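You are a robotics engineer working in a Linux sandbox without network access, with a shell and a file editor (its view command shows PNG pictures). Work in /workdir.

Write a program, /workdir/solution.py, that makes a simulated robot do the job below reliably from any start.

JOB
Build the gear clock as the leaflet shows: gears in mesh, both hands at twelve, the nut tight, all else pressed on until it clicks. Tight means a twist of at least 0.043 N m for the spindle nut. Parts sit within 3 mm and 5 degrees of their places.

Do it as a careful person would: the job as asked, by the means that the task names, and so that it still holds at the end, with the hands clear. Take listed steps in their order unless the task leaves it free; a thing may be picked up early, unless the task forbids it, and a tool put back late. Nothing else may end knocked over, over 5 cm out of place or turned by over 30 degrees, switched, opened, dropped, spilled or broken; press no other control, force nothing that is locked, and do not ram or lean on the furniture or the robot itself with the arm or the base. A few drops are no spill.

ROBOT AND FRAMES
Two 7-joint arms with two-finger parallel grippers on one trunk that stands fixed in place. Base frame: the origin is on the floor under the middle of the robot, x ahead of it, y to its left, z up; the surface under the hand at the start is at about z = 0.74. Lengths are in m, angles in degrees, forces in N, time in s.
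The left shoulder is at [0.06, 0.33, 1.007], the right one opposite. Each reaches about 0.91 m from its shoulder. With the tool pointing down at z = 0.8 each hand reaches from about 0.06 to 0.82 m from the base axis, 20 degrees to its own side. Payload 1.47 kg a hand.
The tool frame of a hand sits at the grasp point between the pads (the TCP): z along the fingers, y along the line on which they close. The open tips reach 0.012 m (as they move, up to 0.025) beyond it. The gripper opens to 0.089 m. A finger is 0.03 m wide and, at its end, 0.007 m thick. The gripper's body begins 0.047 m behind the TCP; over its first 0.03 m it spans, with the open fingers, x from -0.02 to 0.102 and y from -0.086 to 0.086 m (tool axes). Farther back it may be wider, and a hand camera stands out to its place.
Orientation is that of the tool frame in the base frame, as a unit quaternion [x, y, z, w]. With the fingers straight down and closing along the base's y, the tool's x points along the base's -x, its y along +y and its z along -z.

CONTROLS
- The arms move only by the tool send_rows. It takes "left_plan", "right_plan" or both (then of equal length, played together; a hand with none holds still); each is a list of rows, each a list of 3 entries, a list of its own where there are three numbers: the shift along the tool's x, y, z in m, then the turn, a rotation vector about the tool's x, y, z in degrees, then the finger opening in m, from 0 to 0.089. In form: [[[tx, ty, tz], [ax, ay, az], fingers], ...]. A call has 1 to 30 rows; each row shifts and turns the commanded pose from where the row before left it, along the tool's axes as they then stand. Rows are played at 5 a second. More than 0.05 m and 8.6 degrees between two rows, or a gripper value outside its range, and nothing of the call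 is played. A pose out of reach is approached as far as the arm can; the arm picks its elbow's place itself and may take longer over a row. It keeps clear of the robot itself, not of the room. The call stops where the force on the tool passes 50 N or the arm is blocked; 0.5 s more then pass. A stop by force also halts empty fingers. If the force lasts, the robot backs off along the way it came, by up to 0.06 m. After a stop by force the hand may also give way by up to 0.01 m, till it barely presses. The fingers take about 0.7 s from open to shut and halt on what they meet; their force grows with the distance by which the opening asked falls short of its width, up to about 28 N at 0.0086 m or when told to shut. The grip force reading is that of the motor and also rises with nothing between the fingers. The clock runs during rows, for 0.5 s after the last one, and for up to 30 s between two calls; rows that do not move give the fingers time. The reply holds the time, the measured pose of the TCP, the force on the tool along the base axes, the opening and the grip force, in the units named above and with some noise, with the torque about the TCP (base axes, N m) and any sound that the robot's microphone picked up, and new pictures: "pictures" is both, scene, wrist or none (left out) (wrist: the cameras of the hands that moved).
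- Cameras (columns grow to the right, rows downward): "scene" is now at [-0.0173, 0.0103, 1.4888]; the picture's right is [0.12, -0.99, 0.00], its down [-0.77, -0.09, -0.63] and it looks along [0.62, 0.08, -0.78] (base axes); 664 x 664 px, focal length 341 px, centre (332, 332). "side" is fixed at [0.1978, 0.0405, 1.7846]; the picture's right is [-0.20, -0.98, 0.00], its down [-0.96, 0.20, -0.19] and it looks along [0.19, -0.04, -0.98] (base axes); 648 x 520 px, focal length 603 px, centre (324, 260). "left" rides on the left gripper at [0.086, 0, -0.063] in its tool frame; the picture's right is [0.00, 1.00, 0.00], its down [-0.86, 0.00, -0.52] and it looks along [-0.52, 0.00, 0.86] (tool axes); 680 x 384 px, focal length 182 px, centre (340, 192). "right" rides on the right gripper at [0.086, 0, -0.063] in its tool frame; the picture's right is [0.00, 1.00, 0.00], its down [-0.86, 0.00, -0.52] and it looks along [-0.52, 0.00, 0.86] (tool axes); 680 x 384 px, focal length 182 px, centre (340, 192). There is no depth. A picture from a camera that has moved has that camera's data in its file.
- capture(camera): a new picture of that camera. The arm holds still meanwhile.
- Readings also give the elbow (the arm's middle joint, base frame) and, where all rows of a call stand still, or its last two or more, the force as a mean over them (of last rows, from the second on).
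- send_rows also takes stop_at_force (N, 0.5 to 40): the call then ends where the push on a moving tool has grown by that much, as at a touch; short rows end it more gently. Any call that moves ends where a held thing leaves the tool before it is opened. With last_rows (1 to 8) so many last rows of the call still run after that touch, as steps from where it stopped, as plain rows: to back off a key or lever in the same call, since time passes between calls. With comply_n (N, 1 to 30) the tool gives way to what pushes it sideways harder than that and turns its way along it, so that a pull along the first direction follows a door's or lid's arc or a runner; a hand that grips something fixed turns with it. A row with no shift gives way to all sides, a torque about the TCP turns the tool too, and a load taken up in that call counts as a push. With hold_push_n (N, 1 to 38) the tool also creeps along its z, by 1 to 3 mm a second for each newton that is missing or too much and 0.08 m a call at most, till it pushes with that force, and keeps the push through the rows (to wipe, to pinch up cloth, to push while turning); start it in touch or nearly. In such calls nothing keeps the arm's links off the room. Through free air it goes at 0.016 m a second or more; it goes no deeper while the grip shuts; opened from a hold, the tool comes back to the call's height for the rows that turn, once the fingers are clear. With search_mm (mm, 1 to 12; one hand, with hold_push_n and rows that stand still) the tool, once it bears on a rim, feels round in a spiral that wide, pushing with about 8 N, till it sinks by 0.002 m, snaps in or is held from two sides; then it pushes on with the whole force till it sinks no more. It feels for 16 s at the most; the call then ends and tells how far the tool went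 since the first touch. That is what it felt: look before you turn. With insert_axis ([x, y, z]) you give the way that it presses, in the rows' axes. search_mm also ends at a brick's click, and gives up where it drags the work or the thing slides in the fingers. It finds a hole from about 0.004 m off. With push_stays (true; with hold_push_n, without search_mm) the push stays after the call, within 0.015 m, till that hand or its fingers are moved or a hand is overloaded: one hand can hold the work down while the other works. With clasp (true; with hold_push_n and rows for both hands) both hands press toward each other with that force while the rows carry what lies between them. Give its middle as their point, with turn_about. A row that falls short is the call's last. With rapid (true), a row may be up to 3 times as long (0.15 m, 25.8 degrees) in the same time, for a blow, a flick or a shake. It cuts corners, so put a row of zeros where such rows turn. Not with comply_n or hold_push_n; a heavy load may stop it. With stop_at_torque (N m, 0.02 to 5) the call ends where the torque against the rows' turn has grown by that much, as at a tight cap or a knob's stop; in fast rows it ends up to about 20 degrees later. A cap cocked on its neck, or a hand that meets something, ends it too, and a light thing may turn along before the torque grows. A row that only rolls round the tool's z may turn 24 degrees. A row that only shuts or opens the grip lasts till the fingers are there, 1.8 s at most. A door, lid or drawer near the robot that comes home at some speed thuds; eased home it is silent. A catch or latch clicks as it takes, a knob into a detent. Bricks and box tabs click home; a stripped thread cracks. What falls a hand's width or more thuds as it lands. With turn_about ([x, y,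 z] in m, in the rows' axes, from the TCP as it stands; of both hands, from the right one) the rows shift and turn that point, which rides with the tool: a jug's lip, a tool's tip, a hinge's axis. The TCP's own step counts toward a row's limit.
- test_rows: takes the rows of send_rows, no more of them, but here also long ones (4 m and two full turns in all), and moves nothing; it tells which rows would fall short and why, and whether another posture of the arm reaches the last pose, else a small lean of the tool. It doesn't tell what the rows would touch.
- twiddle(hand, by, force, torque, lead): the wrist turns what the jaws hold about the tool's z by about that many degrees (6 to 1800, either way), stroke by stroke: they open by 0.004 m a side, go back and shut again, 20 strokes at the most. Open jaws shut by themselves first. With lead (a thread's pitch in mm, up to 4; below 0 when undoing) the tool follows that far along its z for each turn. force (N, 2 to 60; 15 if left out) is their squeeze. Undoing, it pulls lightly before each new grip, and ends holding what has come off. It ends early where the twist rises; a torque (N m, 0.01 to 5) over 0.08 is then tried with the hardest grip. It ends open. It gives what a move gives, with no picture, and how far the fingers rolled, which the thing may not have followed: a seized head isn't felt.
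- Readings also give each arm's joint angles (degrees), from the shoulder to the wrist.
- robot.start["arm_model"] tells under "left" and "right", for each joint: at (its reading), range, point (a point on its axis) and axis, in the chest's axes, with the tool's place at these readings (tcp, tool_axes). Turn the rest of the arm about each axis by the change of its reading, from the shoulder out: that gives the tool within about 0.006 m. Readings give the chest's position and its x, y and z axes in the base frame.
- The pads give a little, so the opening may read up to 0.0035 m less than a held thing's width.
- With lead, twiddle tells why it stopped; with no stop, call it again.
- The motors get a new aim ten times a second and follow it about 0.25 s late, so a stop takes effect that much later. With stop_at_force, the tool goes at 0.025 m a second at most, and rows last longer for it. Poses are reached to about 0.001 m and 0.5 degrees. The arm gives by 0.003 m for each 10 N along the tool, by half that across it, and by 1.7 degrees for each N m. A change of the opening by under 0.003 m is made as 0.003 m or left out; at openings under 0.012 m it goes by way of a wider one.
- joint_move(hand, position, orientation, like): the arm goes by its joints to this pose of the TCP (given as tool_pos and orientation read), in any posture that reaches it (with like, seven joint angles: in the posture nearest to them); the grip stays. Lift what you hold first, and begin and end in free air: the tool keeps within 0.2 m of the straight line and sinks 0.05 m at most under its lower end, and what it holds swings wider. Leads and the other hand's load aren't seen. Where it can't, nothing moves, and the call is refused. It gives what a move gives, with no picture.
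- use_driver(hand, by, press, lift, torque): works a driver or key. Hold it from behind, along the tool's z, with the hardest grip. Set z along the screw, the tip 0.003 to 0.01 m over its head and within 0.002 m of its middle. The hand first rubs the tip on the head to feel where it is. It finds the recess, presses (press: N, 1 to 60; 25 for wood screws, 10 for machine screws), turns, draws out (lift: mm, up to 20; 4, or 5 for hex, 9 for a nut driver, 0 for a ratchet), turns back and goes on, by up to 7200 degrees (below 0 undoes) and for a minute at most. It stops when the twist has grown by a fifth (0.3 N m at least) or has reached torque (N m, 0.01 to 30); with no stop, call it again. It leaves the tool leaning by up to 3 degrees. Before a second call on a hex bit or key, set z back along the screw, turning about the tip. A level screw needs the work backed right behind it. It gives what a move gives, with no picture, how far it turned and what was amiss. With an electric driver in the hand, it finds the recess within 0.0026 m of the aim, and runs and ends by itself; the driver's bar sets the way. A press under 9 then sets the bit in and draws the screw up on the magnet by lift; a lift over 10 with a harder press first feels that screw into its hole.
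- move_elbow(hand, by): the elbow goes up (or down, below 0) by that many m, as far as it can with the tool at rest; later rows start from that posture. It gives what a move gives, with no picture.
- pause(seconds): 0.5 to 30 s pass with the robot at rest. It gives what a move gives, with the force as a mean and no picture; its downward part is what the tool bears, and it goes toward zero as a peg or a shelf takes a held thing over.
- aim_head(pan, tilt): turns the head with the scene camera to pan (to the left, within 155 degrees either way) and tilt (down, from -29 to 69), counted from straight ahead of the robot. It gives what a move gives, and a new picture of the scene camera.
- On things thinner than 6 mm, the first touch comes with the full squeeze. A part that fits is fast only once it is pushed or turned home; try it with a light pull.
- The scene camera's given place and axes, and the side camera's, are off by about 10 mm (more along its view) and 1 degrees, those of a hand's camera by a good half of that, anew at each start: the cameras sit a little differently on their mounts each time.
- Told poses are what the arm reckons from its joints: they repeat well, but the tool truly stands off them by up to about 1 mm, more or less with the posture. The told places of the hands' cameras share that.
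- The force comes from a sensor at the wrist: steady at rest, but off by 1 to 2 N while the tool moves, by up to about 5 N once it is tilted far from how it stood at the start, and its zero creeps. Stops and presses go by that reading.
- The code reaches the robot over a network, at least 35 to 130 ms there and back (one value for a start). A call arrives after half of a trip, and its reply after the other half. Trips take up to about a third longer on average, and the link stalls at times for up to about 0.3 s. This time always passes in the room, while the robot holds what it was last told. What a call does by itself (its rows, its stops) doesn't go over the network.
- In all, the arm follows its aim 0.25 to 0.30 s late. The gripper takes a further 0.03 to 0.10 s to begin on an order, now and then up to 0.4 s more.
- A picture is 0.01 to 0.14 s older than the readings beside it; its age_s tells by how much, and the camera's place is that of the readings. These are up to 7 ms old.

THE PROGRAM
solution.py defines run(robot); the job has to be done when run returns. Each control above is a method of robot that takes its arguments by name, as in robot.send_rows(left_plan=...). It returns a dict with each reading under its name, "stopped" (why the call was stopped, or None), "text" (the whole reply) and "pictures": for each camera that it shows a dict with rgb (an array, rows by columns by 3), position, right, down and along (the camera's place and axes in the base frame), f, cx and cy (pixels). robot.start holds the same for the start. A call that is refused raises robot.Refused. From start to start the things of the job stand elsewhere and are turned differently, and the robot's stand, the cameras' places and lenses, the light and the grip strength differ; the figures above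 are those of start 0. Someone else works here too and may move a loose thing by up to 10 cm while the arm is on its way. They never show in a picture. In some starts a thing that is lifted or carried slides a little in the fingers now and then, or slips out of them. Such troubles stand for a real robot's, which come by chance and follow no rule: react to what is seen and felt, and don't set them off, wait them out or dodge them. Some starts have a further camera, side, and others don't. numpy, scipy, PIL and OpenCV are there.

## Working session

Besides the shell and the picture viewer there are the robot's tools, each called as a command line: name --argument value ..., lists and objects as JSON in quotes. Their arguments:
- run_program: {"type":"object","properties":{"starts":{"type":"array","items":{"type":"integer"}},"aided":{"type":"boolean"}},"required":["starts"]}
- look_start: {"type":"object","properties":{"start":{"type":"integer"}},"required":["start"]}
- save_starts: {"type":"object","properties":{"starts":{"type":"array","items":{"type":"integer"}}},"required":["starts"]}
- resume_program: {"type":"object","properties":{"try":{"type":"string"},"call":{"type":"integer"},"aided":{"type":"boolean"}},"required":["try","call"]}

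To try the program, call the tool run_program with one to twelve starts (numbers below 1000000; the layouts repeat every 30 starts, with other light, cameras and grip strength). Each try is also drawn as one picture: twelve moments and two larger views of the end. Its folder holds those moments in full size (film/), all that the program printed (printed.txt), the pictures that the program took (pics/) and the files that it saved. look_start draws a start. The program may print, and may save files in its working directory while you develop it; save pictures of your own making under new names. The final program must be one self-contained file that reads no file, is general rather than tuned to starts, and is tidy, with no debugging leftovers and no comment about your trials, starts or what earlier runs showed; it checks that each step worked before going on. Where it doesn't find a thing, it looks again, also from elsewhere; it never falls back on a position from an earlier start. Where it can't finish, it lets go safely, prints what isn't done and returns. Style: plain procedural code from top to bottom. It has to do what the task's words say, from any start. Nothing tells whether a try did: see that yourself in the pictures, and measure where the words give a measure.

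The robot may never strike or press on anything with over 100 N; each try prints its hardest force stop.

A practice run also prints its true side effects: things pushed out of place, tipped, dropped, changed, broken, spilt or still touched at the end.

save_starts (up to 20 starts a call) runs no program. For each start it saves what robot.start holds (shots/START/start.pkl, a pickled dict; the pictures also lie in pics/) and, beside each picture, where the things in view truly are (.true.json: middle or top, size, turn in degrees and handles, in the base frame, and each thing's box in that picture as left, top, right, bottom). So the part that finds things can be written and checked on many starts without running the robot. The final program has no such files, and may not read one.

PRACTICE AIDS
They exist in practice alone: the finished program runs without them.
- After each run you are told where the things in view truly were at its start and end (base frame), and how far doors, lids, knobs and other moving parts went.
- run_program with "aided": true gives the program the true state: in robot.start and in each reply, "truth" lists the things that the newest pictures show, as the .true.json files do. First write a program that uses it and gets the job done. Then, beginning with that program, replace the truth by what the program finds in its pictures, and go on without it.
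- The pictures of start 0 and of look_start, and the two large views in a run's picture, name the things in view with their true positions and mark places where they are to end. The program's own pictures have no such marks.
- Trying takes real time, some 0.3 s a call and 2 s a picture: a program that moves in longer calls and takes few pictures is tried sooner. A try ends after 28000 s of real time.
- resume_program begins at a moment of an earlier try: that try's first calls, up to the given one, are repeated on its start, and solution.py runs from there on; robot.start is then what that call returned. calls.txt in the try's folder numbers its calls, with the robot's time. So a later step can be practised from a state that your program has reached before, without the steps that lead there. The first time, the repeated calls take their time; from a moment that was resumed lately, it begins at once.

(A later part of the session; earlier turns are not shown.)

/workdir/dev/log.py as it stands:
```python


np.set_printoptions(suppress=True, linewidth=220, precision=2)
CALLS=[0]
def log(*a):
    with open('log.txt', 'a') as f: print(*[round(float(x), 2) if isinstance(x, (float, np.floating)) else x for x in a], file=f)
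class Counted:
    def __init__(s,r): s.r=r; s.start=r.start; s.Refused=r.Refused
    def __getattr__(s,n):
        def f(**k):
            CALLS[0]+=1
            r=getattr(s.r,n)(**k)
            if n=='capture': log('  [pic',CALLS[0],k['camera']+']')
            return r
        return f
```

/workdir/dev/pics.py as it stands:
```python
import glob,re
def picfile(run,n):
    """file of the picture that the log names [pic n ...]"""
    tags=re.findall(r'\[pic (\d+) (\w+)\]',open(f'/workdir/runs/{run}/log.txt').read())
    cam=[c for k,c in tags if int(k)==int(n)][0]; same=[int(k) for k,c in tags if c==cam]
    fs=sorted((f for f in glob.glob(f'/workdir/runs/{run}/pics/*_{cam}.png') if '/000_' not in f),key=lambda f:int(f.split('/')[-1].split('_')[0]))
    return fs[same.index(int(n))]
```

```bash
cd /workdir && cat src/30_plaque.py src/40_find.py src/50_motion.py
```

```text
# Seeing the plaque

def spot_plaque(view, centre, half):
    """The rough pose of a teal board with a pale dial near a point, or None."""
    grid = level_grid(centre, half + 160, 4)
    pixels = project(view, grid)
    colours = sample(view["rgb"], pixels)
    seen = in_picture(view, pixels)
    teal = np.log((colours[..., 1:].min(-1) + 15) / (colours[..., 0] + 15))
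    warm, cold = np.percentile(teal[seen], [10, 99])
    teal = (np.clip((teal - 0.35 * warm - 0.65 * cold) / (0.15 * (cold - warm)), -1, 1) * seen).astype(np.float32)
    best, pose = 0.9, None
    for yaw in range(0, 360, 4):
        local = level_grid(STILL, 160, 4) @ spin(yaw)
        beyond = (abs(local[..., :2]) - [125, 85]).max(-1)
        dial = apart(local, DIAL) < 59
        board, fringe = (beyond < 0) & ~dial, (beyond > 0) & (beyond < 16)
        pattern = board / board.sum() - dial / dial.sum() / 2 - fringe / fringe.sum() / 2
        scores = cv2.matchTemplate(teal, pattern.astype(np.float32), cv2.TM_CCORR)
        if scores.max() > best:
            row, column = np.unravel_index(scores.argmax(), scores.shape)
            best, pose = scores.max(), np.r_[grid[row + 40, column + 40], yaw]
    log("spot", best, pose)  #dev
    return pose


def fit_plaque(view, guess, spread, reaches):
    """The plaque's pose from its dial, washers and border, or None if too little of them fits."""
    pose, fitting = fit_outline(lambda trial: [(view, trial)], PLAQUE, guess, spread, reaches, WARM)
    normals = PLAQUE[fitting[0], 0, :2]
    log("  plaque", pose, fitting[0, :120].sum(), fitting[0, 120:216].sum(), fitting[0, 216:].sum(), np.linalg.eigvalsh(normals.T @ normals)[0])  #dev
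    return pose if len(normals) >= 100 and np.linalg.eigvalsh(normals.T @ normals)[0] > 25 else None


def see_plaque(view, near, height_spread):
    """Finds the plaque afresh in a picture of a hand's camera."""
    pose = spot_plaque(view, near, 120)
    if pose is None:
        return None
    return fit_plaque(view, pose, [8, 8, height_spread, 4], [10, 8, 6, 4, 3, 2, 1.5, 1.5])


def fit_mount(sightings, height):
    """The plaque's pose and the camera's error on its mount, from (view, pose as seen) pairs."""
    corners = np.array([[x, y, 0] for x in (-90, 0, 90) for y in (-60, 0, 60)])
    prior = np.r_[sightings[0][1][:2], height, sightings[0][1][3], np.zeros(6)]
    spread = np.array([30, 30, 0.01, 5, 6, 6, 6, 0.7, 0.7, 0.7])

    def scene(trial):
        return [(mounted(view, trial[4:]), trial[:4]) for view, _ in sightings]

    def misses(trial):
        gaps = [(placed(corners, pose) - view["eye"]) @ view["axes"] - (placed(corners, seen) - old["eye"]) @ old["axes"]
                for (view, pose), (old, seen) in zip(scene(trial), sightings)]
        return np.r_[np.ravel(gaps), (trial - prior) / spread]

    rough = least_squares(misses, prior, loss="soft_l1").x
    values, fitting = fit_outline(scene, PLAQUE, rough, spread, [4, 3, 2, 1.5, 1.5, 1.2], WARM, prior)
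    log("mount", rough, values, fitting.sum(1))  #dev
    return values[:4], values[4:], fitting.sum(1).min() > 100


# Seeing the parts

def tone_of(colours):
    logs = np.log(colours + 5)
    return np.stack([logs[..., 0] - logs[..., 1], logs[..., 2] - logs[..., 1], logs[..., 1]], -1)


def tone_at(view, points):
    return tone_of(np.median(sample(view["rgb"], project(view, points)), 0))


def tone_gap(a, b):
    return np.linalg.norm((a - b) * [1, 1, 0.22], axis=-1)


def busy(view, points):
    """How strong the edges are at points, from 0 to 1."""
    return np.linalg.norm(sample(view["edges"], project(view, points)), axis=-1)


def circles(radii, height):
    return np.concatenate([ring(radius, [(0, height)], 16)[:, 1] for radius in radii])


def at_level(view, point, level):
    """Where the line of sight through a point meets a height."""
    return point + (point - view["eye"]) * (level - point[2]) / (point[2] - view["eye"][2])


def fit_part(view, part, guess, reach, swing):
    """A part's pose within a reach and a swing of a guess, and how well its outline fits there."""
    swing = min(swing, part.period / 2)
    poses = around(guess, reach, 1.25, np.linspace(-swing, swing, 1 + 2 * int(np.ceil(swing / 4))))
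    pose = poses[edge_scores(view, part.outline, poses, 0.7).argmax()]
    pose, _ = fit_outline(lambda trial: [(view, trial)], part.outline, pose, [2, 2, 0.01, 5], [1.5, 1.2, 1.2])
    return pose, edge_scores(view, part.outline, pose)


def lumps(view, white, part, centre, half):
    """Points at the height of a centre where something of about a part's size and colour stands out."""
    grid = level_grid(centre, half + 36, 2)
    pixels = project(view, grid)
    colours = sample(view["rgb"], pixels)
    tones = tone_of(colours)
    contrast = np.linalg.norm(tones - tone_of(cv2.medianBlur(colours.astype(np.uint8), 41) + 0.0), axis=-1)
    alike = np.exp(-(tone_gap(tones - white, part.tone) / 0.3) ** 2)
    stuff = alike * np.clip(np.maximum(contrast / 0.3, 2 * busy(view, grid) - 0.6), 0, 1) * in_picture(view, pixels)
    span = apart(level_grid(STILL, 36, 2), STILL)
    core, halo = span < part.radius, (span > part.radius + 3) & (span < part.radius + 9)
    pattern = core / core.sum() - halo / halo.sum()
    scores = cv2.matchTemplate(stuff.astype(np.float32), pattern.astype(np.float32), cv2.TM_CCORR)
    peaks = (scores == cv2.dilate(scores, np.ones((7, 7)))) & (scores > max(0.1, 0.3 * scores.max()))
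    return grid[18:-18, 18:-18][peaks][np.argsort(-scores[peaks])[:10]]


def ground_under(view, plaque, point):
    """The height of what lies under a point of a picture: the dial, the plaque or else a tray."""
    local = (at_level(view, point, plaque[2] + 5) - plaque[:3]) @ spin(plaque[3])
    if (abs(local[:2]) < [123, 83]).all():
        return plaque[2] + DIAL_HEIGHT * (apart(local, DIAL) < 59)
    return plaque[2] - TRAY_DEPTH


def likeness(view, white, part, guess, reach):
    """A part's best pose near a guess, and how well shape, colour and a clear surround agree with it."""
    pose, score = fit_part(view, part, guess, reach, 180)
    tone = tone_at(view, placed(circles(part.width * np.array([0.15, 0.25, 0.35]), 0.7 * part.height), pose))
    surround, _, _ = drawn(view, ring(part.radius + 4, [(0, 0), (0, 0.8 * part.height)], 48), pose)
    crowded = np.mean(busy(view, placed(surround, pose)) > 0.5)
    if "CANDS" in globals(): CANDS.append((part, pose, score, tone - white, crowded))  #dev
    return pose, score - 0.6 * tone_gap(tone - white, part.tone) - 0.8 * max(0, crowded - 0.25)


def spot_parts(view, white, plaque, part, centre, half, fitted):
    """Poses of the loose, upright parts of a kind near a centre. fitted: middles and radii of those on the plaque."""
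    found = []
    for point in lumps(view, white, part, np.r_[centre[:2], plaque[2] - TRAY_DEPTH + part.height / 2], half):
        if any(apart(at_level(view, middle, point[2]), point) < radius + 3 for middle, radius in fitted):
            continue
        ground = ground_under(view, plaque, point)
        guess = np.r_[at_level(view, point, ground + part.height / 2)[:2], ground, 0]
        pose, score = likeness(view, white, part, guess, 5)
        rivals = (likeness(view, white, other, pose, 1.25)[1] for other in PARTS.values()
                  if other is not part and tone_gap(other.tone, part.tone) < 0.45 and other.radius > 0.7 * part.radius)
        if score > part.least and all(rival < score for rival in rivals):
            found.append((score, pose))
            log("   spotted", pose, score)  #dev
        elif score > 0.6 * part.least: log("   rejected", pose, score)  #dev
    return [pose for _, pose in sorted(found, key=lambda pair: -pair[0])]


def free_spot(view, pose, part, allowed):
    """The roomiest allowed point of the surface that a part stands on, or None."""
    grid = level_grid(pose, 200, 2)
    bare = ((busy(view, grid) < 0.4) & in_picture(view, project(view, grid))).astype(np.uint8)
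    bare = cv2.erode(bare, np.ones((3, 3)), borderValue=0)
    _, labels = cv2.connectedComponents(bare, connectivity=4)
    beside = labels[(apart(grid, pose) < part.radius + 16) & (labels > 0)]
    if not len(beside):
        return None
    room = 2 * cv2.distanceTransform(bare, cv2.DIST_L2, 5) * (labels == np.bincount(beside).argmax()) * allowed(grid)
    return grid[np.unravel_index(room.argmax(), room.shape)] if room.max() > part.radius + 6 else None


# Moving an arm

def make_arm(robot, name, side):
    arm = SimpleNamespace(robot=robot, name=name, side=side, shoulder=np.array([60, 330 * side]), mount=np.zeros(6),
                          white=None, held=None, source=None, clicked=False)
    read(arm, robot.start)
    arm.aim, arm.aim_axes, arm.opening = arm.at, arm.axes, min(arm.gap, 89)
    return arm


def read(arm, reply):
    """Takes the arm's readings from a reply."""
    arm.at = 1000 * np.array(reply[arm.name + "_tool_pos"])
    arm.axes = Rotation.from_quat(reply[arm.name + "_orientation"]).as_matrix()
    arm.gap = 1000 * reply[arm.name + "_finger_gap"]
    arm.force = np.array(reply[arm.name + "_force"])
    arm.twist = reply[arm.name + "_moment"][2]
    arm.joints = reply[arm.name + "_joint angles"]
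    arm.elbow = 1000 * np.array(reply[arm.name + "_elbow"])
    arm.stopped = reply.get("stopped")
    arm.clicked |= "snap" in str(reply.get("heard"))
    if reply.get("heard") or (arm.stopped and "as much as was asked" not in arm.stopped): log("   !!", reply.get("heard"), arm.stopped)  #dev


def play(arm, rows, **options):
    plan = [[(shift / 1000).tolist(), turn.tolist(), arm.opening / 1000] for shift, turn in rows]
    read(arm, arm.robot.send_rows(**{arm.name + "_plan": plan}, **options))


def facing(yaw):
    """Tool axes with the fingers straight down; at yaw 0 the camera is on the robot's side."""
    return spin(yaw) @ DOWN


def yaw_of(axes):
    return bearing(-axes[:, 0])


def glide(arm, goal, axes=None, step=40, turn_step=8, rest=1, **options):
    """Moves the tool on a straight line and keeps track of the commanded pose. Tells if it ran to the end."""
    start, start_axes = arm.aim, arm.aim_axes
    way = np.asarray(goal, float) - start
    turn = STILL if axes is None else turn_of(start_axes.T @ axes)
    count = max(1, int(np.ceil(max(np.linalg.norm(way) / step, np.linalg.norm(turn) / turn_step))))
    rows = [((start_axes @ turned(turn * i / count)).T @ way / count, turn / count) for i in range(count)]
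    rows += [(STILL, STILL)] * rest
    share = 1
    for first in range(0, len(rows), 30):
        play(arm, rows[first:first + 30], **options)
        if arm.stopped and "row's line" not in arm.stopped:
            arm.aim, arm.aim_axes = arm.at, arm.axes
            return False
        if arm.stopped:
            whole, done = np.r_[way, turn], np.r_[arm.at - start, turn_of(start_axes.T @ arm.axes)]
            share = np.clip(done @ whole / (whole @ whole + 1e-9), -1, 1)
            break
    arm.aim, arm.aim_axes = start + share * way, start_axes @ turned(share * turn)
    return not arm.stopped


def go(arm, goal, yaw=None):
    """Moves through free air, by the short way round the robot's side. Tells if the tool got there."""
    axes = arm.aim_axes if yaw is None else facing(yaw)
    if yaw is not None and abs(yaw - yaw_of(arm.aim_axes)) > 170:
        glide(arm, (arm.aim + goal) / 2, facing((yaw + yaw_of(arm.aim_axes)) / 2), rest=0)
    for _ in range(3):
        glide(arm, goal, axes)
        miss = turn_of(axes.T @ arm.axes)
        if np.linalg.norm(arm.at - goal) < 3 and np.linalg.norm(miss) < 2:
            arm.aim, arm.aim_axes = arm.aim + 0.3 * (arm.at - arm.aim), arm.aim_axes @ turned(0.3 * miss)
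            return True
        log("   go short", arm.name, goal, arm.at, miss, arm.joints)  #dev
        play(arm, [(STILL, STILL)] * 3)
        arm.aim, arm.aim_axes = arm.at, arm.axes
    return False


def centre_on(arm, goal):
    """Nudges the tool until it is read to stand over a point."""
    for _ in range(4):
        if apart(goal, arm.at) < 0.35:
            break
        glide(arm, arm.aim + 0.8 * np.r_[(goal - arm.at)[:2], 0])


def set_fingers(arm, opening):
    arm.opening = opening
    play(arm, [(STILL, STILL)] * 2)


def lower(arm, level, force, step=1):
    """Goes straight down to a height, or until the push has grown by a force. Tells if it met something."""
    return not glide(arm, with_height(arm.aim, level), step=step, rest=0, stop_at_force=force)


def tips_level(arm):
    return arm.at[2] - tip_length(arm.gap)


def look(arm):
    view = make_view(arm.robot.capture(camera=arm.name)["pictures"][arm.name], arm.mount)
    log("  at", arm.at.tolist() + [yaw_of(arm.axes), arm.gap], "lean", elbow_lean(arm))  #dev
    return hide_fingers(view, arm.at, arm.axes, arm.gap)


def within_reach(arm, point, reach):
    """The point, drawn toward the shoulder if it lies farther from it than the reach."""
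    way = point[:2] - arm.shoulder
    return np.r_[arm.shoulder + unit(way) * min(np.linalg.norm(way), reach), point[2]]


def yaw_choices(arm, point):
    """The yaws that the wrist allows over a point with the camera not beyond it."""
    return arm.side * np.arange(arm.side * bearing(point[:2] - arm.shoulder) + 20, 121)


def easy_yaw(arm, point):
    """A yaw that keeps the camera on the robot's side and the wrist away from its limit."""
    return arm.side * max(0, arm.side * bearing(point[:2] - arm.shoulder) + 40)


def elbow_lean(arm):
    """How far the elbow stands to the side of the line from the shoulder to the tool."""
    return (spin(-bearing(arm.at[:2] - arm.shoulder)) @ (arm.elbow - with_height(arm.shoulder, 0)))[1]


def raise_elbow(arm):
    before = arm.at, elbow_lean(arm), arm.joints  #dev
    read(arm, arm.robot.move_elbow(hand=arm.name, by=0.15))
    arm.aim, arm.aim_axes = arm.at, arm.axes
    log("  elbow", arm.name, "moved", arm.at - before[0], "lean", before[1], elbow_lean(arm), before[2], arm.joints)  #dev


def unwind(arm, place):
    """Draws the arm back to a place, in a posture with the elbow up and room to turn the wrist."""
    yaw = easy_yaw(arm, place)
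    if arm.joints[6] < 0:
        go(arm, arm.aim, yaw)
        raise_elbow(arm)
        go(arm, place, yaw)
    else:
        go(arm, place, -40 * arm.side)
    log("before", arm.at, arm.joints)  #dev
    read(arm, arm.robot.joint_move(hand=arm.name, position=(place / 1000).tolist(),
                                   orientation=Rotation.from_matrix(facing(yaw)).as_quat().tolist(),
                                   like=[bearing(place[:2] - arm.shoulder) * -arm.side, -40, 0, 148, 0, 70, -135]))
    arm.aim, arm.aim_axes = arm.at, arm.axes
    log("unwound", arm.at, arm.joints)  #dev
```

```bash
cd /workdir && cat src/60_ready.py src/70_fetch.py
```

```text
# Getting ready

def rise(job, arm):
    if arm.aim[2] < job.plaque[2] + TRAVEL - 3:
        go(arm, with_height(arm.aim, job.plaque[2] + TRAVEL))


def travel(job, arm, point, yaw, height=TRAVEL):
    """Goes over a point by a way that clears everything. Tells if the tool got there."""
    rise(job, arm)
    if arm.held is None and abs(elbow_lean(arm)) > 90:
        raise_elbow(arm)
    return go(arm, with_height(point, job.plaque[2] + height), yaw)


def park_place(job, arm):
    return np.array([330, job.plaque[1] + 380 * arm.side, job.plaque[2] + 220])


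def park(job, arm):
    place = park_place(job, arm)
    travel(job, arm, place, easy_yaw(arm, place), 220)


def use(job, arm):
    """Gives an arm the room to work."""
    if job.arm is not None and job.arm is not arm:
        park(job, job.arm)
    job.arm = arm
    return arm


def stretch(arm, *points):
    return max(apart(arm.shoulder, point) for point in points)


def handiest(job, *points):
    return min(job.arms, key=lambda arm: stretch(arm, *points))


def spot_with_head(job, picture):
    pose = spot_plaque(make_view(picture), with_height(np.array([500, 0]), job.plaque[2]), 300)
    if pose is not None:
        job.plaque = pose
    return pose is not None


def search_with_head(job):
    """Looks for the plaque with the head's camera in several directions."""
    if job.arm is not None:
        park(job, job.arm)
    return any(spot_with_head(job, job.robot.aim_head(pan=pan, tilt=52)["pictures"]["scene"]) for pan in (0, 25, -25))


def track_plaque(job, view):
    """Updates the plaque's pose if a picture shows it about where it was."""
    pose = fit_plaque(view, job.plaque, [3, 3, 1, 1], [6, 4, 3, 2, 1.5, 1.5])
    if pose is not None:
        job.plaque = pose
    return pose is not None


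def refind_plaque(job, arm):
    """Looks for a plaque that is no longer where it was."""
    log("REFIND plaque")  #dev
    for turn in (0, 40, 70):
        place = within_reach(arm, job.plaque, 640)
        travel(job, arm, place, easy_yaw(arm, place) + turn * arm.side, 150)
        pose = see_plaque(look(arm), job.plaque[:3], 1)
        if pose is not None:
            job.plaque = pose
            return True
        if turn:
            search_with_head(job)
    return False


def calibrate(job, arm):
    """Learns how the hand's camera sits on its mount, from pictures of the plaque and a touch on it."""
    arm.opening, arm.mount, sightings = 89, np.zeros(6), []
    for x, y, height, yaw in ((0, 0, 150, 20), (-30, 60, 150, 70), (0, -50, 150, 120),
                              (-20, 50, 75, 120), (10, -40, 75, 70), (30, 40, 75, 20)):
        travel(job, arm, within_reach(arm, job.plaque[:3] + [x, y * arm.side, 0], 650), yaw * arm.side, height)
        view = look(arm)
        pose = see_plaque(view, job.plaque[:3], 8)
        if pose is not None:
            sightings.append((view, pose))
            job.plaque = np.r_[pose[:2], job.plaque[2], pose[3]]
    if len(sightings) < 5:
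        return False
    plaque, _, agreed = fit_mount(sightings, job.plaque[2])
    if not agreed:
        return False
    spot = min((on_plaque(plaque, spot) for spot in BARE_SPOTS), key=lambda point: stretch(arm, point))
    arm.opening = 0
    travel(job, arm, spot, easy_yaw(arm, spot))
    lower(arm, plaque[2] + TIP + 10, 3, 3)
    touched = lower(arm, plaque[2] + TIP - 10, 3)
    level = tips_level(arm)
    log("touch", touched, arm.at, level)  #dev
    rise(job, arm)
    if not touched:
        return False
    job.plaque, arm.mount, agreed = fit_mount(sightings, level)
    arm.white = tone_at(sightings[0][0], on_plaque(job.plaque, DIAL) + circles([22, 28], DIAL_HEIGHT))
    log("RESULT", arm.name, job.plaque.tolist() + arm.mount.tolist() + arm.white.tolist())  #dev
    return agreed and track_plaque(job, look(arm))


def get_ready(job):
    seen = spot_with_head(job, job.robot.start["pictures"]["scene"])
    for arm in job.arms:
        unwind(arm, park_place(job, arm))
    if not seen and not search_with_head(job):
        return False
    for arm in reversed(job.arms):
        for _ in range(4):
            if calibrate(job, use(job, arm)):
                break
            search_with_head(job)
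        else:
            return False
    return True


# Fetching a part

VIEWPOINTS = [(0, 270), (0, -270), (0, 60), (0, -60), (-90, 170), (-90, -170), (70, 220), (70, -220),
              (-70, 380), (-70, -380), (70, 390), (70, -390), (-120, 0)]
FINGERS = np.array([[x, side * y, 0] for x in (-15, -8, 0, 8, 15) for y in (0, 4, 8) for side in (-1, 1)], float)
FINGER_SIDES = np.array([[0, side, 0] for side in (-1, 1) * 15])


def seat_of(job, step, height=0.0):
    return on_plaque(job.plaque, step.spot, height)


def finger_prints(point, yaws, opening):
    """Points under the open fingers, for each of the yaws."""
    return placed(FINGERS + FINGER_SIDES * opening / 2, np.c_[np.tile(point[:3], (len(yaws), 1)), yaws])


def turn_missing(job, step, yaw):
    """How far a part at this yaw has to turn: a hand to twelve, a gear into mesh with the gear before it."""
    if step.part.period == 360:
        return wrapped(job.plaque[3] + 90 - yaw)
    mate = step.mate
    if mate is None:
        return 0 * yaw
    way = bearing(step.spot - mate.spot)
    meshed = way + 180 + ((way - mate.yaw) / mate.part.period + 0.5) * step.part.period
    return wrapped(job.plaque[3] + meshed - yaw, step.part.period)


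def loose_parts(job, arm, view, part, half):
    fitted = [(seat_of(job, step, step.home + step.part.height / 2), step.part.radius) for step in job.steps if step.done]
    return spot_parts(view, arm.white, job.plaque, part, arm.at, half, fitted)


def arm_for(job, point, seat):
    """The arm that reaches both a part and its seat, else the one that is nearer to the part."""
    arm = job.arm if stretch(job.arm, point, seat) < REACH - 40 else handiest(job, point, seat)
    return arm if stretch(arm, point, seat) < REACH else handiest(job, point)


def look_closely(job, step, pose):
    """Looks at a part from right over it, following it if it has moved. Returns the picture and the pose, or None."""
    for _ in range(3):
        arm = use(job, arm_for(job, pose, seat_of(job, step)))
        arm.opening = step.part.width + 12
        place = within_reach(arm, pose, REACH + 15)
        travel(job, arm, place, easy_yaw(arm, place))
        view = look(arm)
        poses = loose_parts(job, arm, view, step.part, 110)
        if not poses:
            return None
        pose = min(poses, key=lambda found: apart(found, place))
        if apart(pose, place) < 20:
            return view, pose
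    return None


def find_part(job, step):
    """Searches from one viewpoint after another, beginning where the last part was found."""
    for viewpoint in list(job.viewpoints):
        place = job.plaque[:3] + [*viewpoint, 0]
        arm = use(job, handiest(job, place))
        arm.opening = 89
        log("  survey", viewpoint, arm.name)  #dev
        travel(job, arm, within_reach(arm, place, 660), easy_yaw(arm, place), 140)
        poses = loose_parts(job, arm, look(arm), step.part, 150)
        seat = seat_of(job, step)
        for pose in sorted(poses[:4], key=lambda found: max(REACH, stretch(handiest(job, found, seat), found, seat))):
            sight = look_closely(job, step, pose)
            if sight is not None:
                job.viewpoints.sort(key=lambda other: other != viewpoint)
                return sight
    return None


def grip_yaw(job, arm, step, view, pose, shunned):
    """A yaw at which the fingers have room beside a part and can give it its turn on the plaque."""
    yaws = yaw_choices(arm, pose)
    cost = busy(view, finger_prints(pose + [0, 0, 3, 0], yaws, arm.opening)).mean(1)
    cost += 0.002 * abs(yaws - easy_yaw(arm, pose))
    for yaw in shunned:
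        cost += np.exp(-((yaws - yaw) / 25) ** 2)
    if step.part.period == 360:
        later = yaws + turn_missing(job, step, pose[3])
        cost += 0.02 * abs(later[:, None] - yaw_choices(arm, seat_of(job, step))[4:-4]).min(1)
    return yaws[cost.argmin()]


def in_hand(arm, hold):
    """The poses that a part has for given holds, which are poses relative to the hand."""
    yaw = yaw_of(arm.axes)
    return np.concatenate([arm.at + hold[..., :3] @ spin(yaw).T, yaw + hold[..., 3:]], -1)


def fit_hold(view, arm, part):
    """How the held part sits between the fingers in a picture."""
    view = brightened(view)
    swing = min(20, part.period / 2)
    changes = np.array([[x, 0, 0, turn] for x in np.arange(-8, 8.1, 0.5) for turn in np.arange(-swing, swing + 1, 2)])
    scores = edge_scores(view, part.outline, in_hand(arm, arm.held + changes), 0.7)
    rough = arm.held + changes[np.argmax(scores - abs(changes) @ [0.02, 0, 0, 0.002])]
    hold, _ = fit_outline(lambda trial: [(view, in_hand(arm, trial))], part.outline, rough, [1.5, 0.3, 0.01, 4],
                          [3, 2.5, 2, 1.5], swell=0.7)
    log("  held", hold, "change", hold - arm.held, "score", edge_scores(view, part.outline, in_hand(arm, hold)))  #dev
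    return hold


def tool_for(arm, point, yaw):
    """Where the TCP is when the held part's foot is at a point."""
    return point[:3] - spin(yaw) @ arm.held[:3]


def holds(arm, part):
    return abs(arm.gap - part.width) < 3


def release(job, arm):
    set_fingers(arm, arm.gap + 7)
    arm.held = None
    rise(job, arm)


def grasp(job, arm, part, view, pose, yaw):
    """Feels for the ground beside a part, grips the part and lifts it. Tells if it is held."""
    if not travel(job, arm, pose, yaw):
        return False
    lower(arm, pose[2] + 25 + TIP, 4, 4)
    touched = lower(arm, job.plaque[2] - TABLE_DEPTH + part.ledge + TIP - 5, 3, 1.5)
    ground = tips_level(arm) - part.ledge
    log("  felt", ground - pose[2], "yaw", yaw)  #dev
    if not touched or ground > pose[2] + 3:
        rise(job, arm)
        return False
    middle = at_level(view, pose[:3] + part.height / 2 * UP, ground + part.height / 2)
    arm.source = with_height(middle, ground)
    go(arm, arm.source + (part.tips + TIP) * UP)
    set_fingers(arm, 0)
    yaw = yaw_of(arm.axes)
    along, _, below = spin(-yaw) @ (arm.source - arm.at)
    arm.held = np.array([along, GRIP_SHIFT, below, pose[3] - yaw])
    log("  grip", arm.gap, arm.held, arm.source)  #dev
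    if not holds(arm, part):
        release(job, arm)
        return False
    rise(job, arm)
    return True


def put_down(job, arm, spot):
    """Sets the held part down at a free spot."""
    log("PUT DOWN", spot)  #dev
    yaws = yaw_choices(arm, spot)
    yaw = yaws[abs(yaws - yaw_of(arm.axes)).argmin()]
    goal = tool_for(arm, spot, yaw)
    travel(job, arm, goal, yaw)
    if not lower(arm, goal[2] + 10, 4, 3):
        lower(arm, goal[2] - 10, 3)
    release(job, arm)


def hand_over_spot(job, arm, step, view):
    """Where to leave the held part for the other arm, or None if this arm is to fit it."""
    seat = seat_of(job, step)
    other = handiest(job, seat)
    if other is arm or stretch(arm, seat) < REACH:
        return None
    return free_spot(view, arm.source, step.part,
                     lambda grid: np.maximum(apart(grid, arm.shoulder), apart(grid, other.shoulder)) < REACH - 15)
```

```bash
cd /workdir && cat src/80_fit.py; cat build.py; cat dev/res.py
```

```text
# Fitting a part

def seat_yaw(job, arm, step, cost=0):
    """A yaw over a seat at which the fingers clear the axles and a further cost, given per yaw, is low."""
    seat = seat_of(job, step)
    yaws = yaw_choices(arm, seat)
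    axles = np.array([on_plaque(job.plaque, axle) for axle in AXLES if apart(axle, step.spot) > 1])
    room = apart(finger_prints(seat, yaws, step.part.width + 7)[:, :, None], axles).min((1, 2))
    return yaws[np.argmin(cost + 0.02 * abs(yaws - easy_yaw(arm, seat)) + np.clip(15 - room, 0, None))]


def carry_over_pin(job, arm, step):
    """Carries the held part to just over its pin, turned as it has to sit. Tells if it is still held."""
    yaws = yaw_choices(arm, seat_of(job, step))
    cramped = np.minimum(np.arange(len(yaws)), np.arange(len(yaws))[::-1]) < 4
    yaw = seat_yaw(job, arm, step, abs(turn_missing(job, step, yaws + arm.held[3])) + 6 * cramped)
    goal = tool_for(arm, seat_of(job, step, step.pin + 4), yaw)
    if travel(job, arm, goal, yaw) and holds(arm, step.part):
        lower(arm, goal[2], 4, 3)
        play(arm, [(STILL, STILL)])
    return holds(arm, step.part) and apart(arm.at, goal) < 4


def line_up(job, arm, step):
    """Measures the held part against the plaque in one picture and turns it right.

    Returns the TCP's place with the part on the pin's top, or None if the part or the plaque is lost.
    """
    for _ in range(4):
        pose = in_hand(arm, arm.held)
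        far = apart(pose, seat_of(job, step)) > 6 or pose[2] > job.plaque[2] + step.pin + 15
        if far and not carry_over_pin(job, arm, step):
            return None
        view = look(arm)
        if not track_plaque(job, view):
            if not refind_plaque(job, arm):
                return None
            continue
        arm.held = fit_hold(view, arm, step.part)
        pose = in_hand(arm, arm.held)
        if apart(pose, seat_of(job, step)) <= 6:
            yaws = yaw_choices(arm, pose)
            yaw = np.clip(yaw_of(arm.axes) + turn_missing(job, step, pose[3]), yaws.min() - 6, yaws.max() + 6)
            go(arm, tool_for(arm, seat_of(job, step, step.pin + 2), yaw), yaw)
            return tool_for(arm, seat_of(job, step, step.pin), yaw_of(arm.axes))
    return None


def put_on_pin(job, arm, step):
    """Lowers the held part onto its pin, trying beside the aim while it lands on the pin's top. Tells if it went on."""
    arm.clicked = False
    for radius in (0.7, 1.2, 1.8):
        top = line_up(job, arm, step)
        if top is None:
            return False
        for shift in [STILL] + [radius * spin(yaw_of(arm.axes) + angle)[:, 0] for angle in (180, 0, 120, 240, 60, 300)]:
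            centre_on(arm, top + shift)
            bottom = top[2] - step.pin + step.home - 2
            lower(arm, bottom, 3.5)
            sunk = top[2] - arm.at[2]
            log("  sunk", sunk, "foot", step.pin - sunk, "xy err", (spin(-yaw_of(arm.axes)) @ (arm.at - top))[:2])  #dev
            if not holds(arm, step.part):
                return False
            if sunk > (1.4 if step.part.fit == "screw" else 3):
                if step.part.fit != "screw" and step.pin - sunk > step.home + 2.5:
                    lower(arm, bottom, 7)
                    log("  pushed on: foot", step.pin - top[2] + arm.at[2])  #dev
                release(job, arm)
                return True
            go(arm, arm.aim + 3 * UP)
            if sunk < -1.5:
                arm.held[2] += sunk
                break
    return False


def look_at_seat(job, arm, step, turn=0):
    """A picture from over a seat that also updates the plaque's pose, or None."""
    arm.opening = 60
    for _ in range(2):
        seat = seat_of(job, step)
        yaws = yaw_choices(arm, seat)
        travel(job, arm, seat, np.clip(seat_yaw(job, arm, step) + turn * arm.side, yaws.min(), yaws.max()))
        view = look(arm)
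        if track_plaque(job, view):
            return view
        if not refind_plaque(job, arm):
            break
    return None


def touch_top(job, arm, step):
    """Touches a part's top with the fingertips, either side of a pin that stands out. Returns its foot's height."""
    arm.opening = 0 if step.pin < step.home + step.part.height else step.part.width / 2 + 2.6
    top = seat_of(job, step, step.home + step.part.height + TIP)
    travel(job, arm, top, seat_yaw(job, arm, step))
    if not lower(arm, max(top[2] + 8, job.plaque[2] + step.pin + TIP + 3), 3, 3):
        centre_on(arm, top)
        lower(arm, top[2] - 6, 3)
    log("  touch: foot", tips_level(arm) - job.plaque[2] - step.part.height, "gap", arm.gap, arm.clicked)  #dev
    return tips_level(arm) - job.plaque[2] - step.part.height


def see_on_pin(job, arm, step):
    """The height of a gear's or hand's foot on its pin and the turn that it lacks, or None if it isn't there."""
    part = step.part
    for turn in (0, 35, 70):
        view = look_at_seat(job, arm, step, turn)
        if view is None:
            break
        view = brightened(view)
        poses = np.array([np.r_[seat_of(job, step, height), yaw] for height in np.arange(-1, 12, 1.5) + step.home
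                          for yaw in np.arange(0, part.period, 3)])
        pose = poses[edge_scores(view, part.outline, poses, 0.7).argmax()]
        pose, score = fit_part(view, part, pose, 0, 0)
        log("  seen", score, pose[:3] - seat_of(job, step), "lacks", turn_missing(job, step, pose[3]))  #dev
        if score > 0.27:
            step.yaw = pose[3] - job.plaque[3]
            return pose[2] - job.plaque[2], turn_missing(job, step, pose[3])
    return None


def turn_on_pin(job, arm, step, foot, turn):
    """Grips a part on its pin, turns it and lets it down."""
    log("TURN on pin", turn)  #dev
    yaws = yaw_choices(arm, seat_of(job, step))
    turn = np.clip(turn, -np.ptp(yaws), np.ptp(yaws))
    yaw = seat_yaw(job, arm, step, abs((yaws + turn)[:, None] - yaws).min(1))
    goal = seat_of(job, step, foot + step.part.tips + TIP)
    arm.opening = step.part.width + 8
    travel(job, arm, goal, yaw)
    lower(arm, goal[2], 4, 2)
    centre_on(arm, goal)
    set_fingers(arm, 0)
    glide(arm, arm.aim, facing(yaw + turn), turn_step=4)
    lower(arm, arm.aim[2] - foot + step.home - 2, 3.5)
    release(job, arm)


def settle(job, arm, step):
    """Checks by touch and sight that a part sits on its pin as it should, and turns it there if not."""
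    if not step.part.period:
        return look_at_seat(job, arm, step) is not None and touch_top(job, arm, step) > step.home - 3.5
    for wiggle in (0, 4, -4, 8, -8, 0):
        seen = see_on_pin(job, arm, step)
        if seen is None:
            return False
        foot, turn = seen
        if step.part.fit == "mesh":
            foot, turn = touch_top(job, arm, step), turn + wiggle
            if abs(foot - step.home) < 1.4:
                return True
        elif abs(turn) < 2:
            return True
        turn_on_pin(job, arm, step, max(foot, step.home), turn)
    return False


def click_on(job, arm, step):
    """Presses on a part until it clicks, giving way to the side so that the push stays straight."""
    if not arm.clicked:
        if arm.at[2] > job.plaque[2] + TRAVEL - 5:
            touch_top(job, arm, step)
        play(arm, [(STILL, STILL)] * 2)
        start, zero = arm.aim, arm.force
        for _ in range(30):
            load = arm.force - zero
            if arm.clicked or load[2] > 38 or not glide(arm, arm.aim + np.r_[0.3 * load[:2], -1.5]):
                break
        log("  pressed", load, "foot", tips_level(arm) - job.plaque[2] - step.part.height, arm.clicked)  #dev
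        glide(arm, start, step=5)
    rise(job, arm)
    return arm.clicked


def twist_home(arm, last_yaw, zero):
    """Turns the held nut on in small steps while its twist rises. Tells if it is tight."""
    for count in range(12):
        if yaw_of(arm.aim_axes) < last_yaw:
            break
        glide(arm, arm.aim, facing(yaw_of(arm.aim_axes) - 2.5), rest=2)
        log("   twist", arm.twist - zero, arm.gap)  #dev
        if arm.twist - zero > 0.065:
            return True
        if count > 4 and arm.twist - zero < 0.015:
            break
    return False


def tighten(job, arm, step):
    """Screws the nut down stroke by stroke. Tells if it is down and tight."""
    resists = False
    for stroke in range(45):
        if stroke % 5 == 0 and look_at_seat(job, arm, step) is None:
            return False
        arm.opening = step.part.width + 9
        grip = seat_of(job, step, step.home + 3.5 + TIP)
        yaws = yaw_choices(arm, grip)
        if stroke % 5 == 0:
            travel(job, arm, grip, yaws.max())
            lower(arm, grip[2], 4, 2)
        glide(arm, grip, facing(yaws.max()), turn_step=8.5, rest=2)
        centre_on(arm, grip)
        zero = arm.twist
        set_fingers(arm, 0)
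        log("  stroke", stroke, "gap", arm.gap, "zero", zero, arm.twist, (arm.at - grip))  #dev
        if not holds(arm, step.part):
            release(job, arm)
            return False
        if resists and twist_home(arm, yaws.min(), zero):
            release(job, arm)
            return touch_top(job, arm, step) < step.home + 1.5
        resists = not glide(arm, arm.aim, facing(yaws.min()), turn_step=7, stop_at_torque=0.04)
        if resists: log("   resists", arm.twist - zero, yaw_of(arm.axes), arm.stopped)  #dev
        set_fingers(arm, step.part.width + 9)
    return False


def at_twelve(job, arm, step):
    seen = see_on_pin(job, arm, step)
    return seen is not None and abs(seen[1]) < 4.5


def fasten(job, arm, step):
    if step.part.fit == "screw":
        return tighten(job, arm, step)
    if step.part.fit == "click":
        return click_on(job, arm, step) and (not step.part.period or at_twelve(job, arm, step))
    return True


def do_step(job, step):
    """Fetches a part and fits it, beginning anew when it is missed or lost."""
    shunned = []
    for _ in range(8):
        sight = find_part(job, step)
        if sight is None:
            return False
        arm, (view, pose) = job.arm, sight
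        yaw = grip_yaw(job, arm, step, view, pose, shunned)
        if not grasp(job, arm, step.part, view, pose, yaw):
            log("GRASP failed")  #dev
            shunned = shunned[-1:] + [yaw]
            continue
        spot = hand_over_spot(job, arm, step, view)
        if spot is None and put_on_pin(job, arm, step):
            if settle(job, arm, step):
                return fasten(job, arm, step)
            log("SETTLE failed")  #dev
        elif holds(arm, step.part):
            put_down(job, arm, arm.source if spot is None else spot)
        else:
            log("LOST", arm.gap)  #dev
            release(job, arm)
    return False


def make_job(robot):
    return SimpleNamespace(robot=robot, arms=[make_arm(robot, "left", 1), make_arm(robot, "right", -1)], arm=None,
                           plaque=np.array([500.0, 0, 759, 0]), steps=leaflet_steps(), viewpoints=list(VIEWPOINTS))


def build(job):
    for step in job.steps:
        if step.done: continue  #dev
        log("=====", step.name, "call", CALLS[0])  #dev
        step.done = do_step(job, step)
        if not step.done:
            break


def run(robot):
    job = make_job(robot)
    try:
        if get_ready(job):
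            build(job)
    except robot.Refused as refusal:
        print("The robot refused a move:", refusal)
    if job.arm is not None:
        if job.arm.held is not None:
            put_down(job, job.arm, job.arm.source)
        park(job, job.arm)
    missing = [step.name for step in job.steps if not step.done]
    print("Not done: " + ", ".join(missing) if missing else "The clock is built.")
import sys,glob
fs=sorted(glob.glob('/workdir/src/*.py'))
final='final' in sys.argv
t=''
for f in fs:
    t+=open(f).read()
    if f.endswith('10_head.py') and not final: t+=open('/workdir/dev/log.py').read()
if final: t=''.join(l for l in t.splitlines(True) if not l.rstrip().endswith('#dev'))
else:
    t+='\n\n_run=run\ndef run(robot):\n    import traceback\n    try: _run(Counted(robot))\n    except Exception: log(traceback.format_exc()); raise\n'
    for a in sys.argv[1:]: t+=open(a).read()
open('/workdir/solution.py','w').write(t); compile(t,'s','exec'); print(len(t.splitlines()),'lines')
"""res.py RUN CALL [body.py]: builds a solution.py that goes on from that call of that run."""
import sys,re,subprocess,numpy as np,os
run,call=sys.argv[1],int(sys.argv[2]); L=open(f'/workdir/runs/{run}/log.txt').read().splitlines()
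res={}; plaque=None; idx=-1; arm='left'
for l in L:
    m=re.match(r'  \[pic (\d+) (\w+)',l)
    if m:
        if int(m.group(1))>call: break
        arm=m.group(2)
    if l.startswith('====='):
        if int(l.split()[-1])>call: break
        idx+=1
    if l.startswith('RESULT'): res[l.split()[1]]=eval(l[l.index('['):])
    if l.startswith('  plaque') and float(l.split()[-1])>25: plaque=[float(x) for x in re.search(r'\[(.*?)\]',l).group(1).split()]
body=open(sys.argv[3]).read() if len(sys.argv)>3 else 'def body(job):\n    build(job)\n'
open('/workdir/dev/x_res.py','w').write(f'''
{body}
def run(robot):
    import traceback
    robot=Counted(robot); CALLS[0]={call}
    job=make_job(robot); job.plaque=np.array({plaque}); res={res}
    for arm in job.arms:
        arm.mount=np.array(res[arm.name][4:10]); arm.white=np.array(res[arm.name][10:]); log("RESULT",arm.name,res[arm.name])
        if arm.name=="{arm}": job.arm=arm
    for s in job.steps[:{idx}]: s.done=True; s.yaw=0
    job.index={idx}
    try: body(job)
    except Exception: log(traceback.format_exc()); raise
''')
os.chdir('/workdir'); subprocess.run(['python3','build.py','dev/x_res.py']); print('step',idx,arm,plaque)
```

View /workdir/start0/pics/000_side.png

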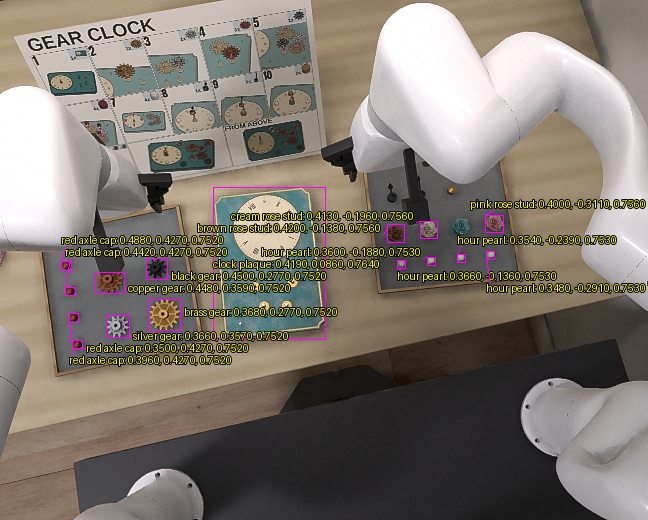

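```bash
cd /workdir && ls runs | tail -20; ls dev; cat dev/log.py; cat dev/brief.sh dev/odd.sh dev/ed.py dev/crop.py; ls runs/021* | head -40; nproc
```

```text
012_start0
013_start31
014_start32
015_start32
016_start32
017_start32
018_start31
018_start32
019_start32
020_start0
020_start1
020_start3
020_start4
021_start0
021_start10
021_start11
021_start3
021_start7
021_start8
022_start7
a.png
b.png
b1.py
ba.npy
ba.py
ba_view.py
base.py
brief.sh
chk.py
core.py
crop.py
data.py
e1.py
e2.py
e3.py
e4.py
e5.py
e6.py
ed.py
fitgeo.py
fitgeo2.py
held.py
leaf.py
leaf0.png
leaf1.png
leaf2.png
leaf3.png
leaf4.png
leaf5.png
leaf6.png
leaf7.png
leaf8.png
log.py
m0.png
m12.png
m18.png
m24.png
m6.png
mont.py
mot.py
odd.sh
pecks.py
pics.py
pink.py
res.py
s.png
t1.py
t10.py
t11.py
t12.py
t2.py
t20.py
t21.py
t22.py
t3.py
t4.py
t5.py
t6.py
t7.py
t8.py
t9.py
tri.py
truth.py
vis.py
x_pearl.py
x_res.py
zoom.py


np.set_printoptions(suppress=True, linewidth=220, precision=2)
CALLS=[0]
def log(*a):
    with open('log.txt', 'a') as f: print(*[round(float(x), 2) if isinstance(x, (float, np.floating)) else x for x in a], file=f)
class Counted:
    def __init__(s,r): s.r=r; s.start=r.start; s.Refused=r.Refused
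    def __getattr__(s,n):
        def f(**k):
            CALLS[0]+=1
            r=getattr(s.r,n)(**k)
            if n=='capture': log('  [pic',CALLS[0],k['camera']+']')
            return r
        return f
#!/bin/bash
sed -n '/=====/,$p' /workdir/runs/$1/log.txt | grep -v "^spot\|\[pic\|^  at\|  plaque\|spotted\|^ *File\|rejected" | sed -e 's/stopped in row.*asked.*/(stop)/' | cut -c1-150
#!/bin/bash
# odd events of runs
for d in "$@"; do for r in /workdir/runs/$d*; do r=$(basename $r); echo "## $r $(head -1 /workdir/runs/$r/printed.txt | cut -c1-60)"; grep "=====\|LOST\|failed\|REFIND\|TURN\|PUT\|short\|!! None st\|crack\|thud\|TIPPED\|Error" /workdir/runs/$r/log.txt | awk '/=====/{h=$0; next}{if(h!=""){print h; h=""} print}' | cut -c1-130; done; done
def sub(f,*pairs):
    s=open(f).read()
    for a,b in pairs:
        assert a in s,(f,a)
        s=s.replace(a,b)
    open(f,'w').write(s)
def between(f,a,b,new):
    s=open(f).read(); i=s.index(a); j=s.index(b,i) if b else len(s)
    open(f,'w').write(s[:i]+new+s[j:])
import sys,cv2,numpy as np,glob
from pics import picfile
# crop.py run x0,y0,x1,y1 scale cols n1 n2 ...
run=sys.argv[1]; x0,y0,x1,y1=map(int,sys.argv[2].split(',')); sc=float(sys.argv[3]); cols=int(sys.argv[4]); ims=[]
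for n in sys.argv[5:]:
    r=run
    if ':' in n: r,n=n.split(':')
    f=picfile(r,n)
    im=cv2.resize(cv2.imread(f)[y0:y1,x0:x1],None,fx=sc,fy=sc,interpolation=cv2.INTER_CUBIC); cv2.putText(im,n,(4,16),0,.6,(0,0,255),2); ims.append(im)
while len(ims)%cols: ims.append(ims[0]*0)
cv2.imwrite('/workdir/dev/a.png',np.vstack([np.hstack(ims[i:i+cols]) for i in range(0,len(ims),cols)]))
runs/021_start0:
calls.txt
film
film.png
log.txt
pics
printed.txt
solution.py

runs/021_start10:
calls.txt
film
film.png
log.txt
pics
printed.txt
solution.py

runs/021_start11:
calls.txt
film
film.png
log.txt
pics
printed.txt
solution.py

runs/021_start3:
calls.txt
film
film.png
log.txt
pics
printed.txt
solution.py

runs/021_start7:
calls.txt
film
film.png
2
```

```bash
cd /workdir && dev/odd.sh 021 | head -120; grep -n "LOST" -B14 -A6 runs/021_start8/log.txt | cut -c1-170 | head -90
```

```text
## 021_start0 The clock is built.
===== hour hand call 458
TURN on pin -12.47
===== minute hand call 506
TURN on pin -2.23
TURN on pin 3.16
TURN on pin 2.57
   !! None stopped in row 4 (right hand): the held thing left the tool; the commanded pose is now the measured one
   go short right [476.43  77.25 832.57] [477.4  79.8 842.7] [-0.15 -0.69 -0.09] [22.2, 31.9, 26.6, 98.2, -17.7, 53.4, -124.5]
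===== nut call 581
   !! None stopped in row 20 (right hand): the torque grew by the amount asked; the commanded pose is now the measured one
   !! None stopped in row 2 (right hand): the torque grew by the amount asked; the commanded pose is now the measured one
   !! None stopped in row 2 (right hand): the torque grew by the amount asked; the commanded pose is now the measured one
## 021_start10 The clock is built.
===== hour hand call 451
TURN on pin -2.17
TURN on pin -3.92
===== nut call 558
   !! None stopped in row 21 (right hand): the torque grew by the amount asked; the commanded pose is now the measured one
===== pink rose call 760
PUT DOWN [ 571.73 -108.5   745.38]
REFIND plaque
REFIND plaque
REFIND plaque
REFIND plaque
PUT DOWN [ 572.24 -107.35  745.48]
REFIND plaque
REFIND plaque
REFIND plaque
REFIND plaque
PUT DOWN [ 573.97 -107.94  745.33]
REFIND plaque
REFIND plaque
REFIND plaque
REFIND plaque
PUT DOWN [ 574.32 -107.86  745.58]
## 021_start11 Not done: pearl, hour hand, minute hand, nut, cream rose, pi
===== pearl call 414
PUT DOWN [ 480.37 -197.17  745.2 ]
PUT DOWN [ 458.88 -209.46  745.3 ]
===== pearl call 506
PUT DOWN [ 454.9  -165.72  745.2 ]
PUT DOWN [ 486.04 -182.07  745.  ]
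PUT DOWN [ 456.43 -172.53  745.4 ]
PUT DOWN [ 487.74 -190.41  745.2 ]
PUT DOWN [ 455.89 -167.37  745.4 ]
PUT DOWN [ 489.79 -184.35  745.3 ]
PUT DOWN [ 460.26 -166.66  745.4 ]
PUT DOWN [ 490.16 -182.97  745.3 ]
## 021_start3 The clock is built.
===== hour hand call 494
TURN on pin -3.8
TURN on pin 2.51
===== nut call 671
   !! None stopped in row 5 (right hand): the torque grew by the amount asked; the commanded pose is now the measured one
===== pink rose call 887
GRASP failed
===== brown rose call 939
REFIND plaque
REFIND plaque
REFIND plaque
REFIND plaque
PUT DOWN [ 353.59 -190.61  745.31]
REFIND plaque
REFIND plaque
REFIND plaque
REFIND plaque
PUT DOWN [ 354.8  -190.51  745.77]
REFIND plaque
REFIND plaque
REFIND plaque
REFIND plaque
PUT DOWN [ 354.78 -190.96  745.51]
## 021_start7 Not done: hour hand, minute hand, nut, cream rose, pink rose
===== copper gear call 107
GRASP failed
## 021_start8 Not done: pearl, hour hand, minute hand, nut, cream rose, pi
===== silver gear call 70
GRASP failed
   !! None stopped in row 3 (left hand): the held thing left the tool; the commanded pose is now the measured one
LOST 0.0
===== pearl call 388
   !! None stopped in row 5 (right hand): the held thing left the tool; the commanded pose is now the measured one
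LOST 0.0
107-  survey (0, -270) right
108-  [pic 87 right]
109-  at [553.3000000000001, -204.9, 896.9, np.float64(-25.655899700880212), 88.7] lean -12.89
110-   rejected [ 404.9  -193.88  745.37  -13.09] 0.15
111-  survey (0, 60) left
112-  [pic 90 left]
113-  at [553.9, 124.39999999999999, 897.5, np.float64(17.248019990757587), 88.3] lean 45.75
114-   spotted [402.99 277.85 745.37 -14.75] 0.5
115-  [pic 92 left]
116-  at [402.4, 278.2, 832.6, np.float64(31.434385453175228), 27.2] lean -28.38
117-   spotted [403.64 277.9  745.37  18.23] 0.45
118-  felt 0.13 yaw 11.38
119-  grip 14.8 [  0.32   0.6  -31.6    6.86] [403.57 277.87 745.5 ]
120-   !! None stopped in row 3 (left hand): the held thing left the tool; the commanded pose is now the measured one
121:LOST 0.0
122-  survey (0, 60) left
123-  [pic 102 left]
124-  at [553.9, 124.7, 897.8000000000001, np.float64(17.248625276745173), 88.7] lean 38.64
125-   spotted [401.34 271.5  745.37  -8.7 ] 0.54
126-  [pic 104 left]
127-  at [400.3, 271.5, 833.7, np.float64(30.128566922747602), 27.599999999999998] lean -23.67
--
321-  survey (0, -270) right
322-  [pic 391 right]
323-  at [553.8, -204.1, 897.0, np.float64(-25.765859356817952), 88.7] lean -12.02
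324-   spotted [ 404.1  -300.42  745.44    0.  ] 0.68
325-   spotted [ 403.84 -248.33  745.44    0.  ] 0.65
326-   spotted [ 403.72 -196.43  745.44    0.  ] 0.68
327-  [pic 393 right]
328-  at [402.3, -195.70000000000002, 833.2, np.float64(-18.529755637026298), 23.599999999999998] lean 8.32
329-   spotted [ 403.21 -247.89  745.44    0.  ] 0.51
330-   spotted [ 403.54 -300.11  745.44    0.  ] 0.45
331-   spotted [ 402.85 -195.76  745.44    0.  ] 0.41
332-  felt -0.24 yaw -14.62
333-  grip 11.6 [  0.72   0.6  -27.6   14.59] [ 403.  -195.8  745.2]
334-   !! None stopped in row 5 (right hand): the held thing left the tool; the commanded pose is now the measured one
335:LOST 0.0
336-  survey (0, -270) right
337-  [pic 406 right]
338-  at [553.5, -206.0, 897.1, np.float64(-26.01553223650613), 88.7] lean -15.34
339-   spotted [ 404.01 -300.25  745.44    0.  ] 0.69
340-   spotted [ 403.82 -248.13  745.44    0.  ] 0.65
341-  [pic 408 right]
```

```bash
cd /workdir && grep -n "thud\|left the\|slid\|slip" runs/0*/log.txt | cut -c1-260 | head -30; tail -5 runs/021_start8/calls.txt | cut -c1-300; cat runs/021_start8/printed.txt
```

```text
runs/019_start32/log.txt:215:   !! None stopped in row 8 (left hand): the held thing left the tool; the commanded pose is now the measured one
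runs/021_start0/log.txt:414:   !! snap stopped in row 2 (right hand): the held thing left the tool; the commanded pose is now the measured one
runs/021_start0/log.txt:416:   !! None stopped in row 4 (right hand): the held thing left the tool; the commanded pose is now the measured one
runs/021_start8/log.txt:120:   !! None stopped in row 3 (left hand): the held thing left the tool; the commanded pose is now the measured one
runs/021_start8/log.txt:334:   !! None stopped in row 5 (right hand): the held thing left the tool; the commanded pose is now the measured one
526 784.1 s capture
527 786.6 s send_rows
528 790.5 s send_rows
529 790.5 s capture
530 794.5 s send_rows
Not done: pearl, hour hand, minute hand, nut, cream rose, pink rose, brown rose, teal rose
```

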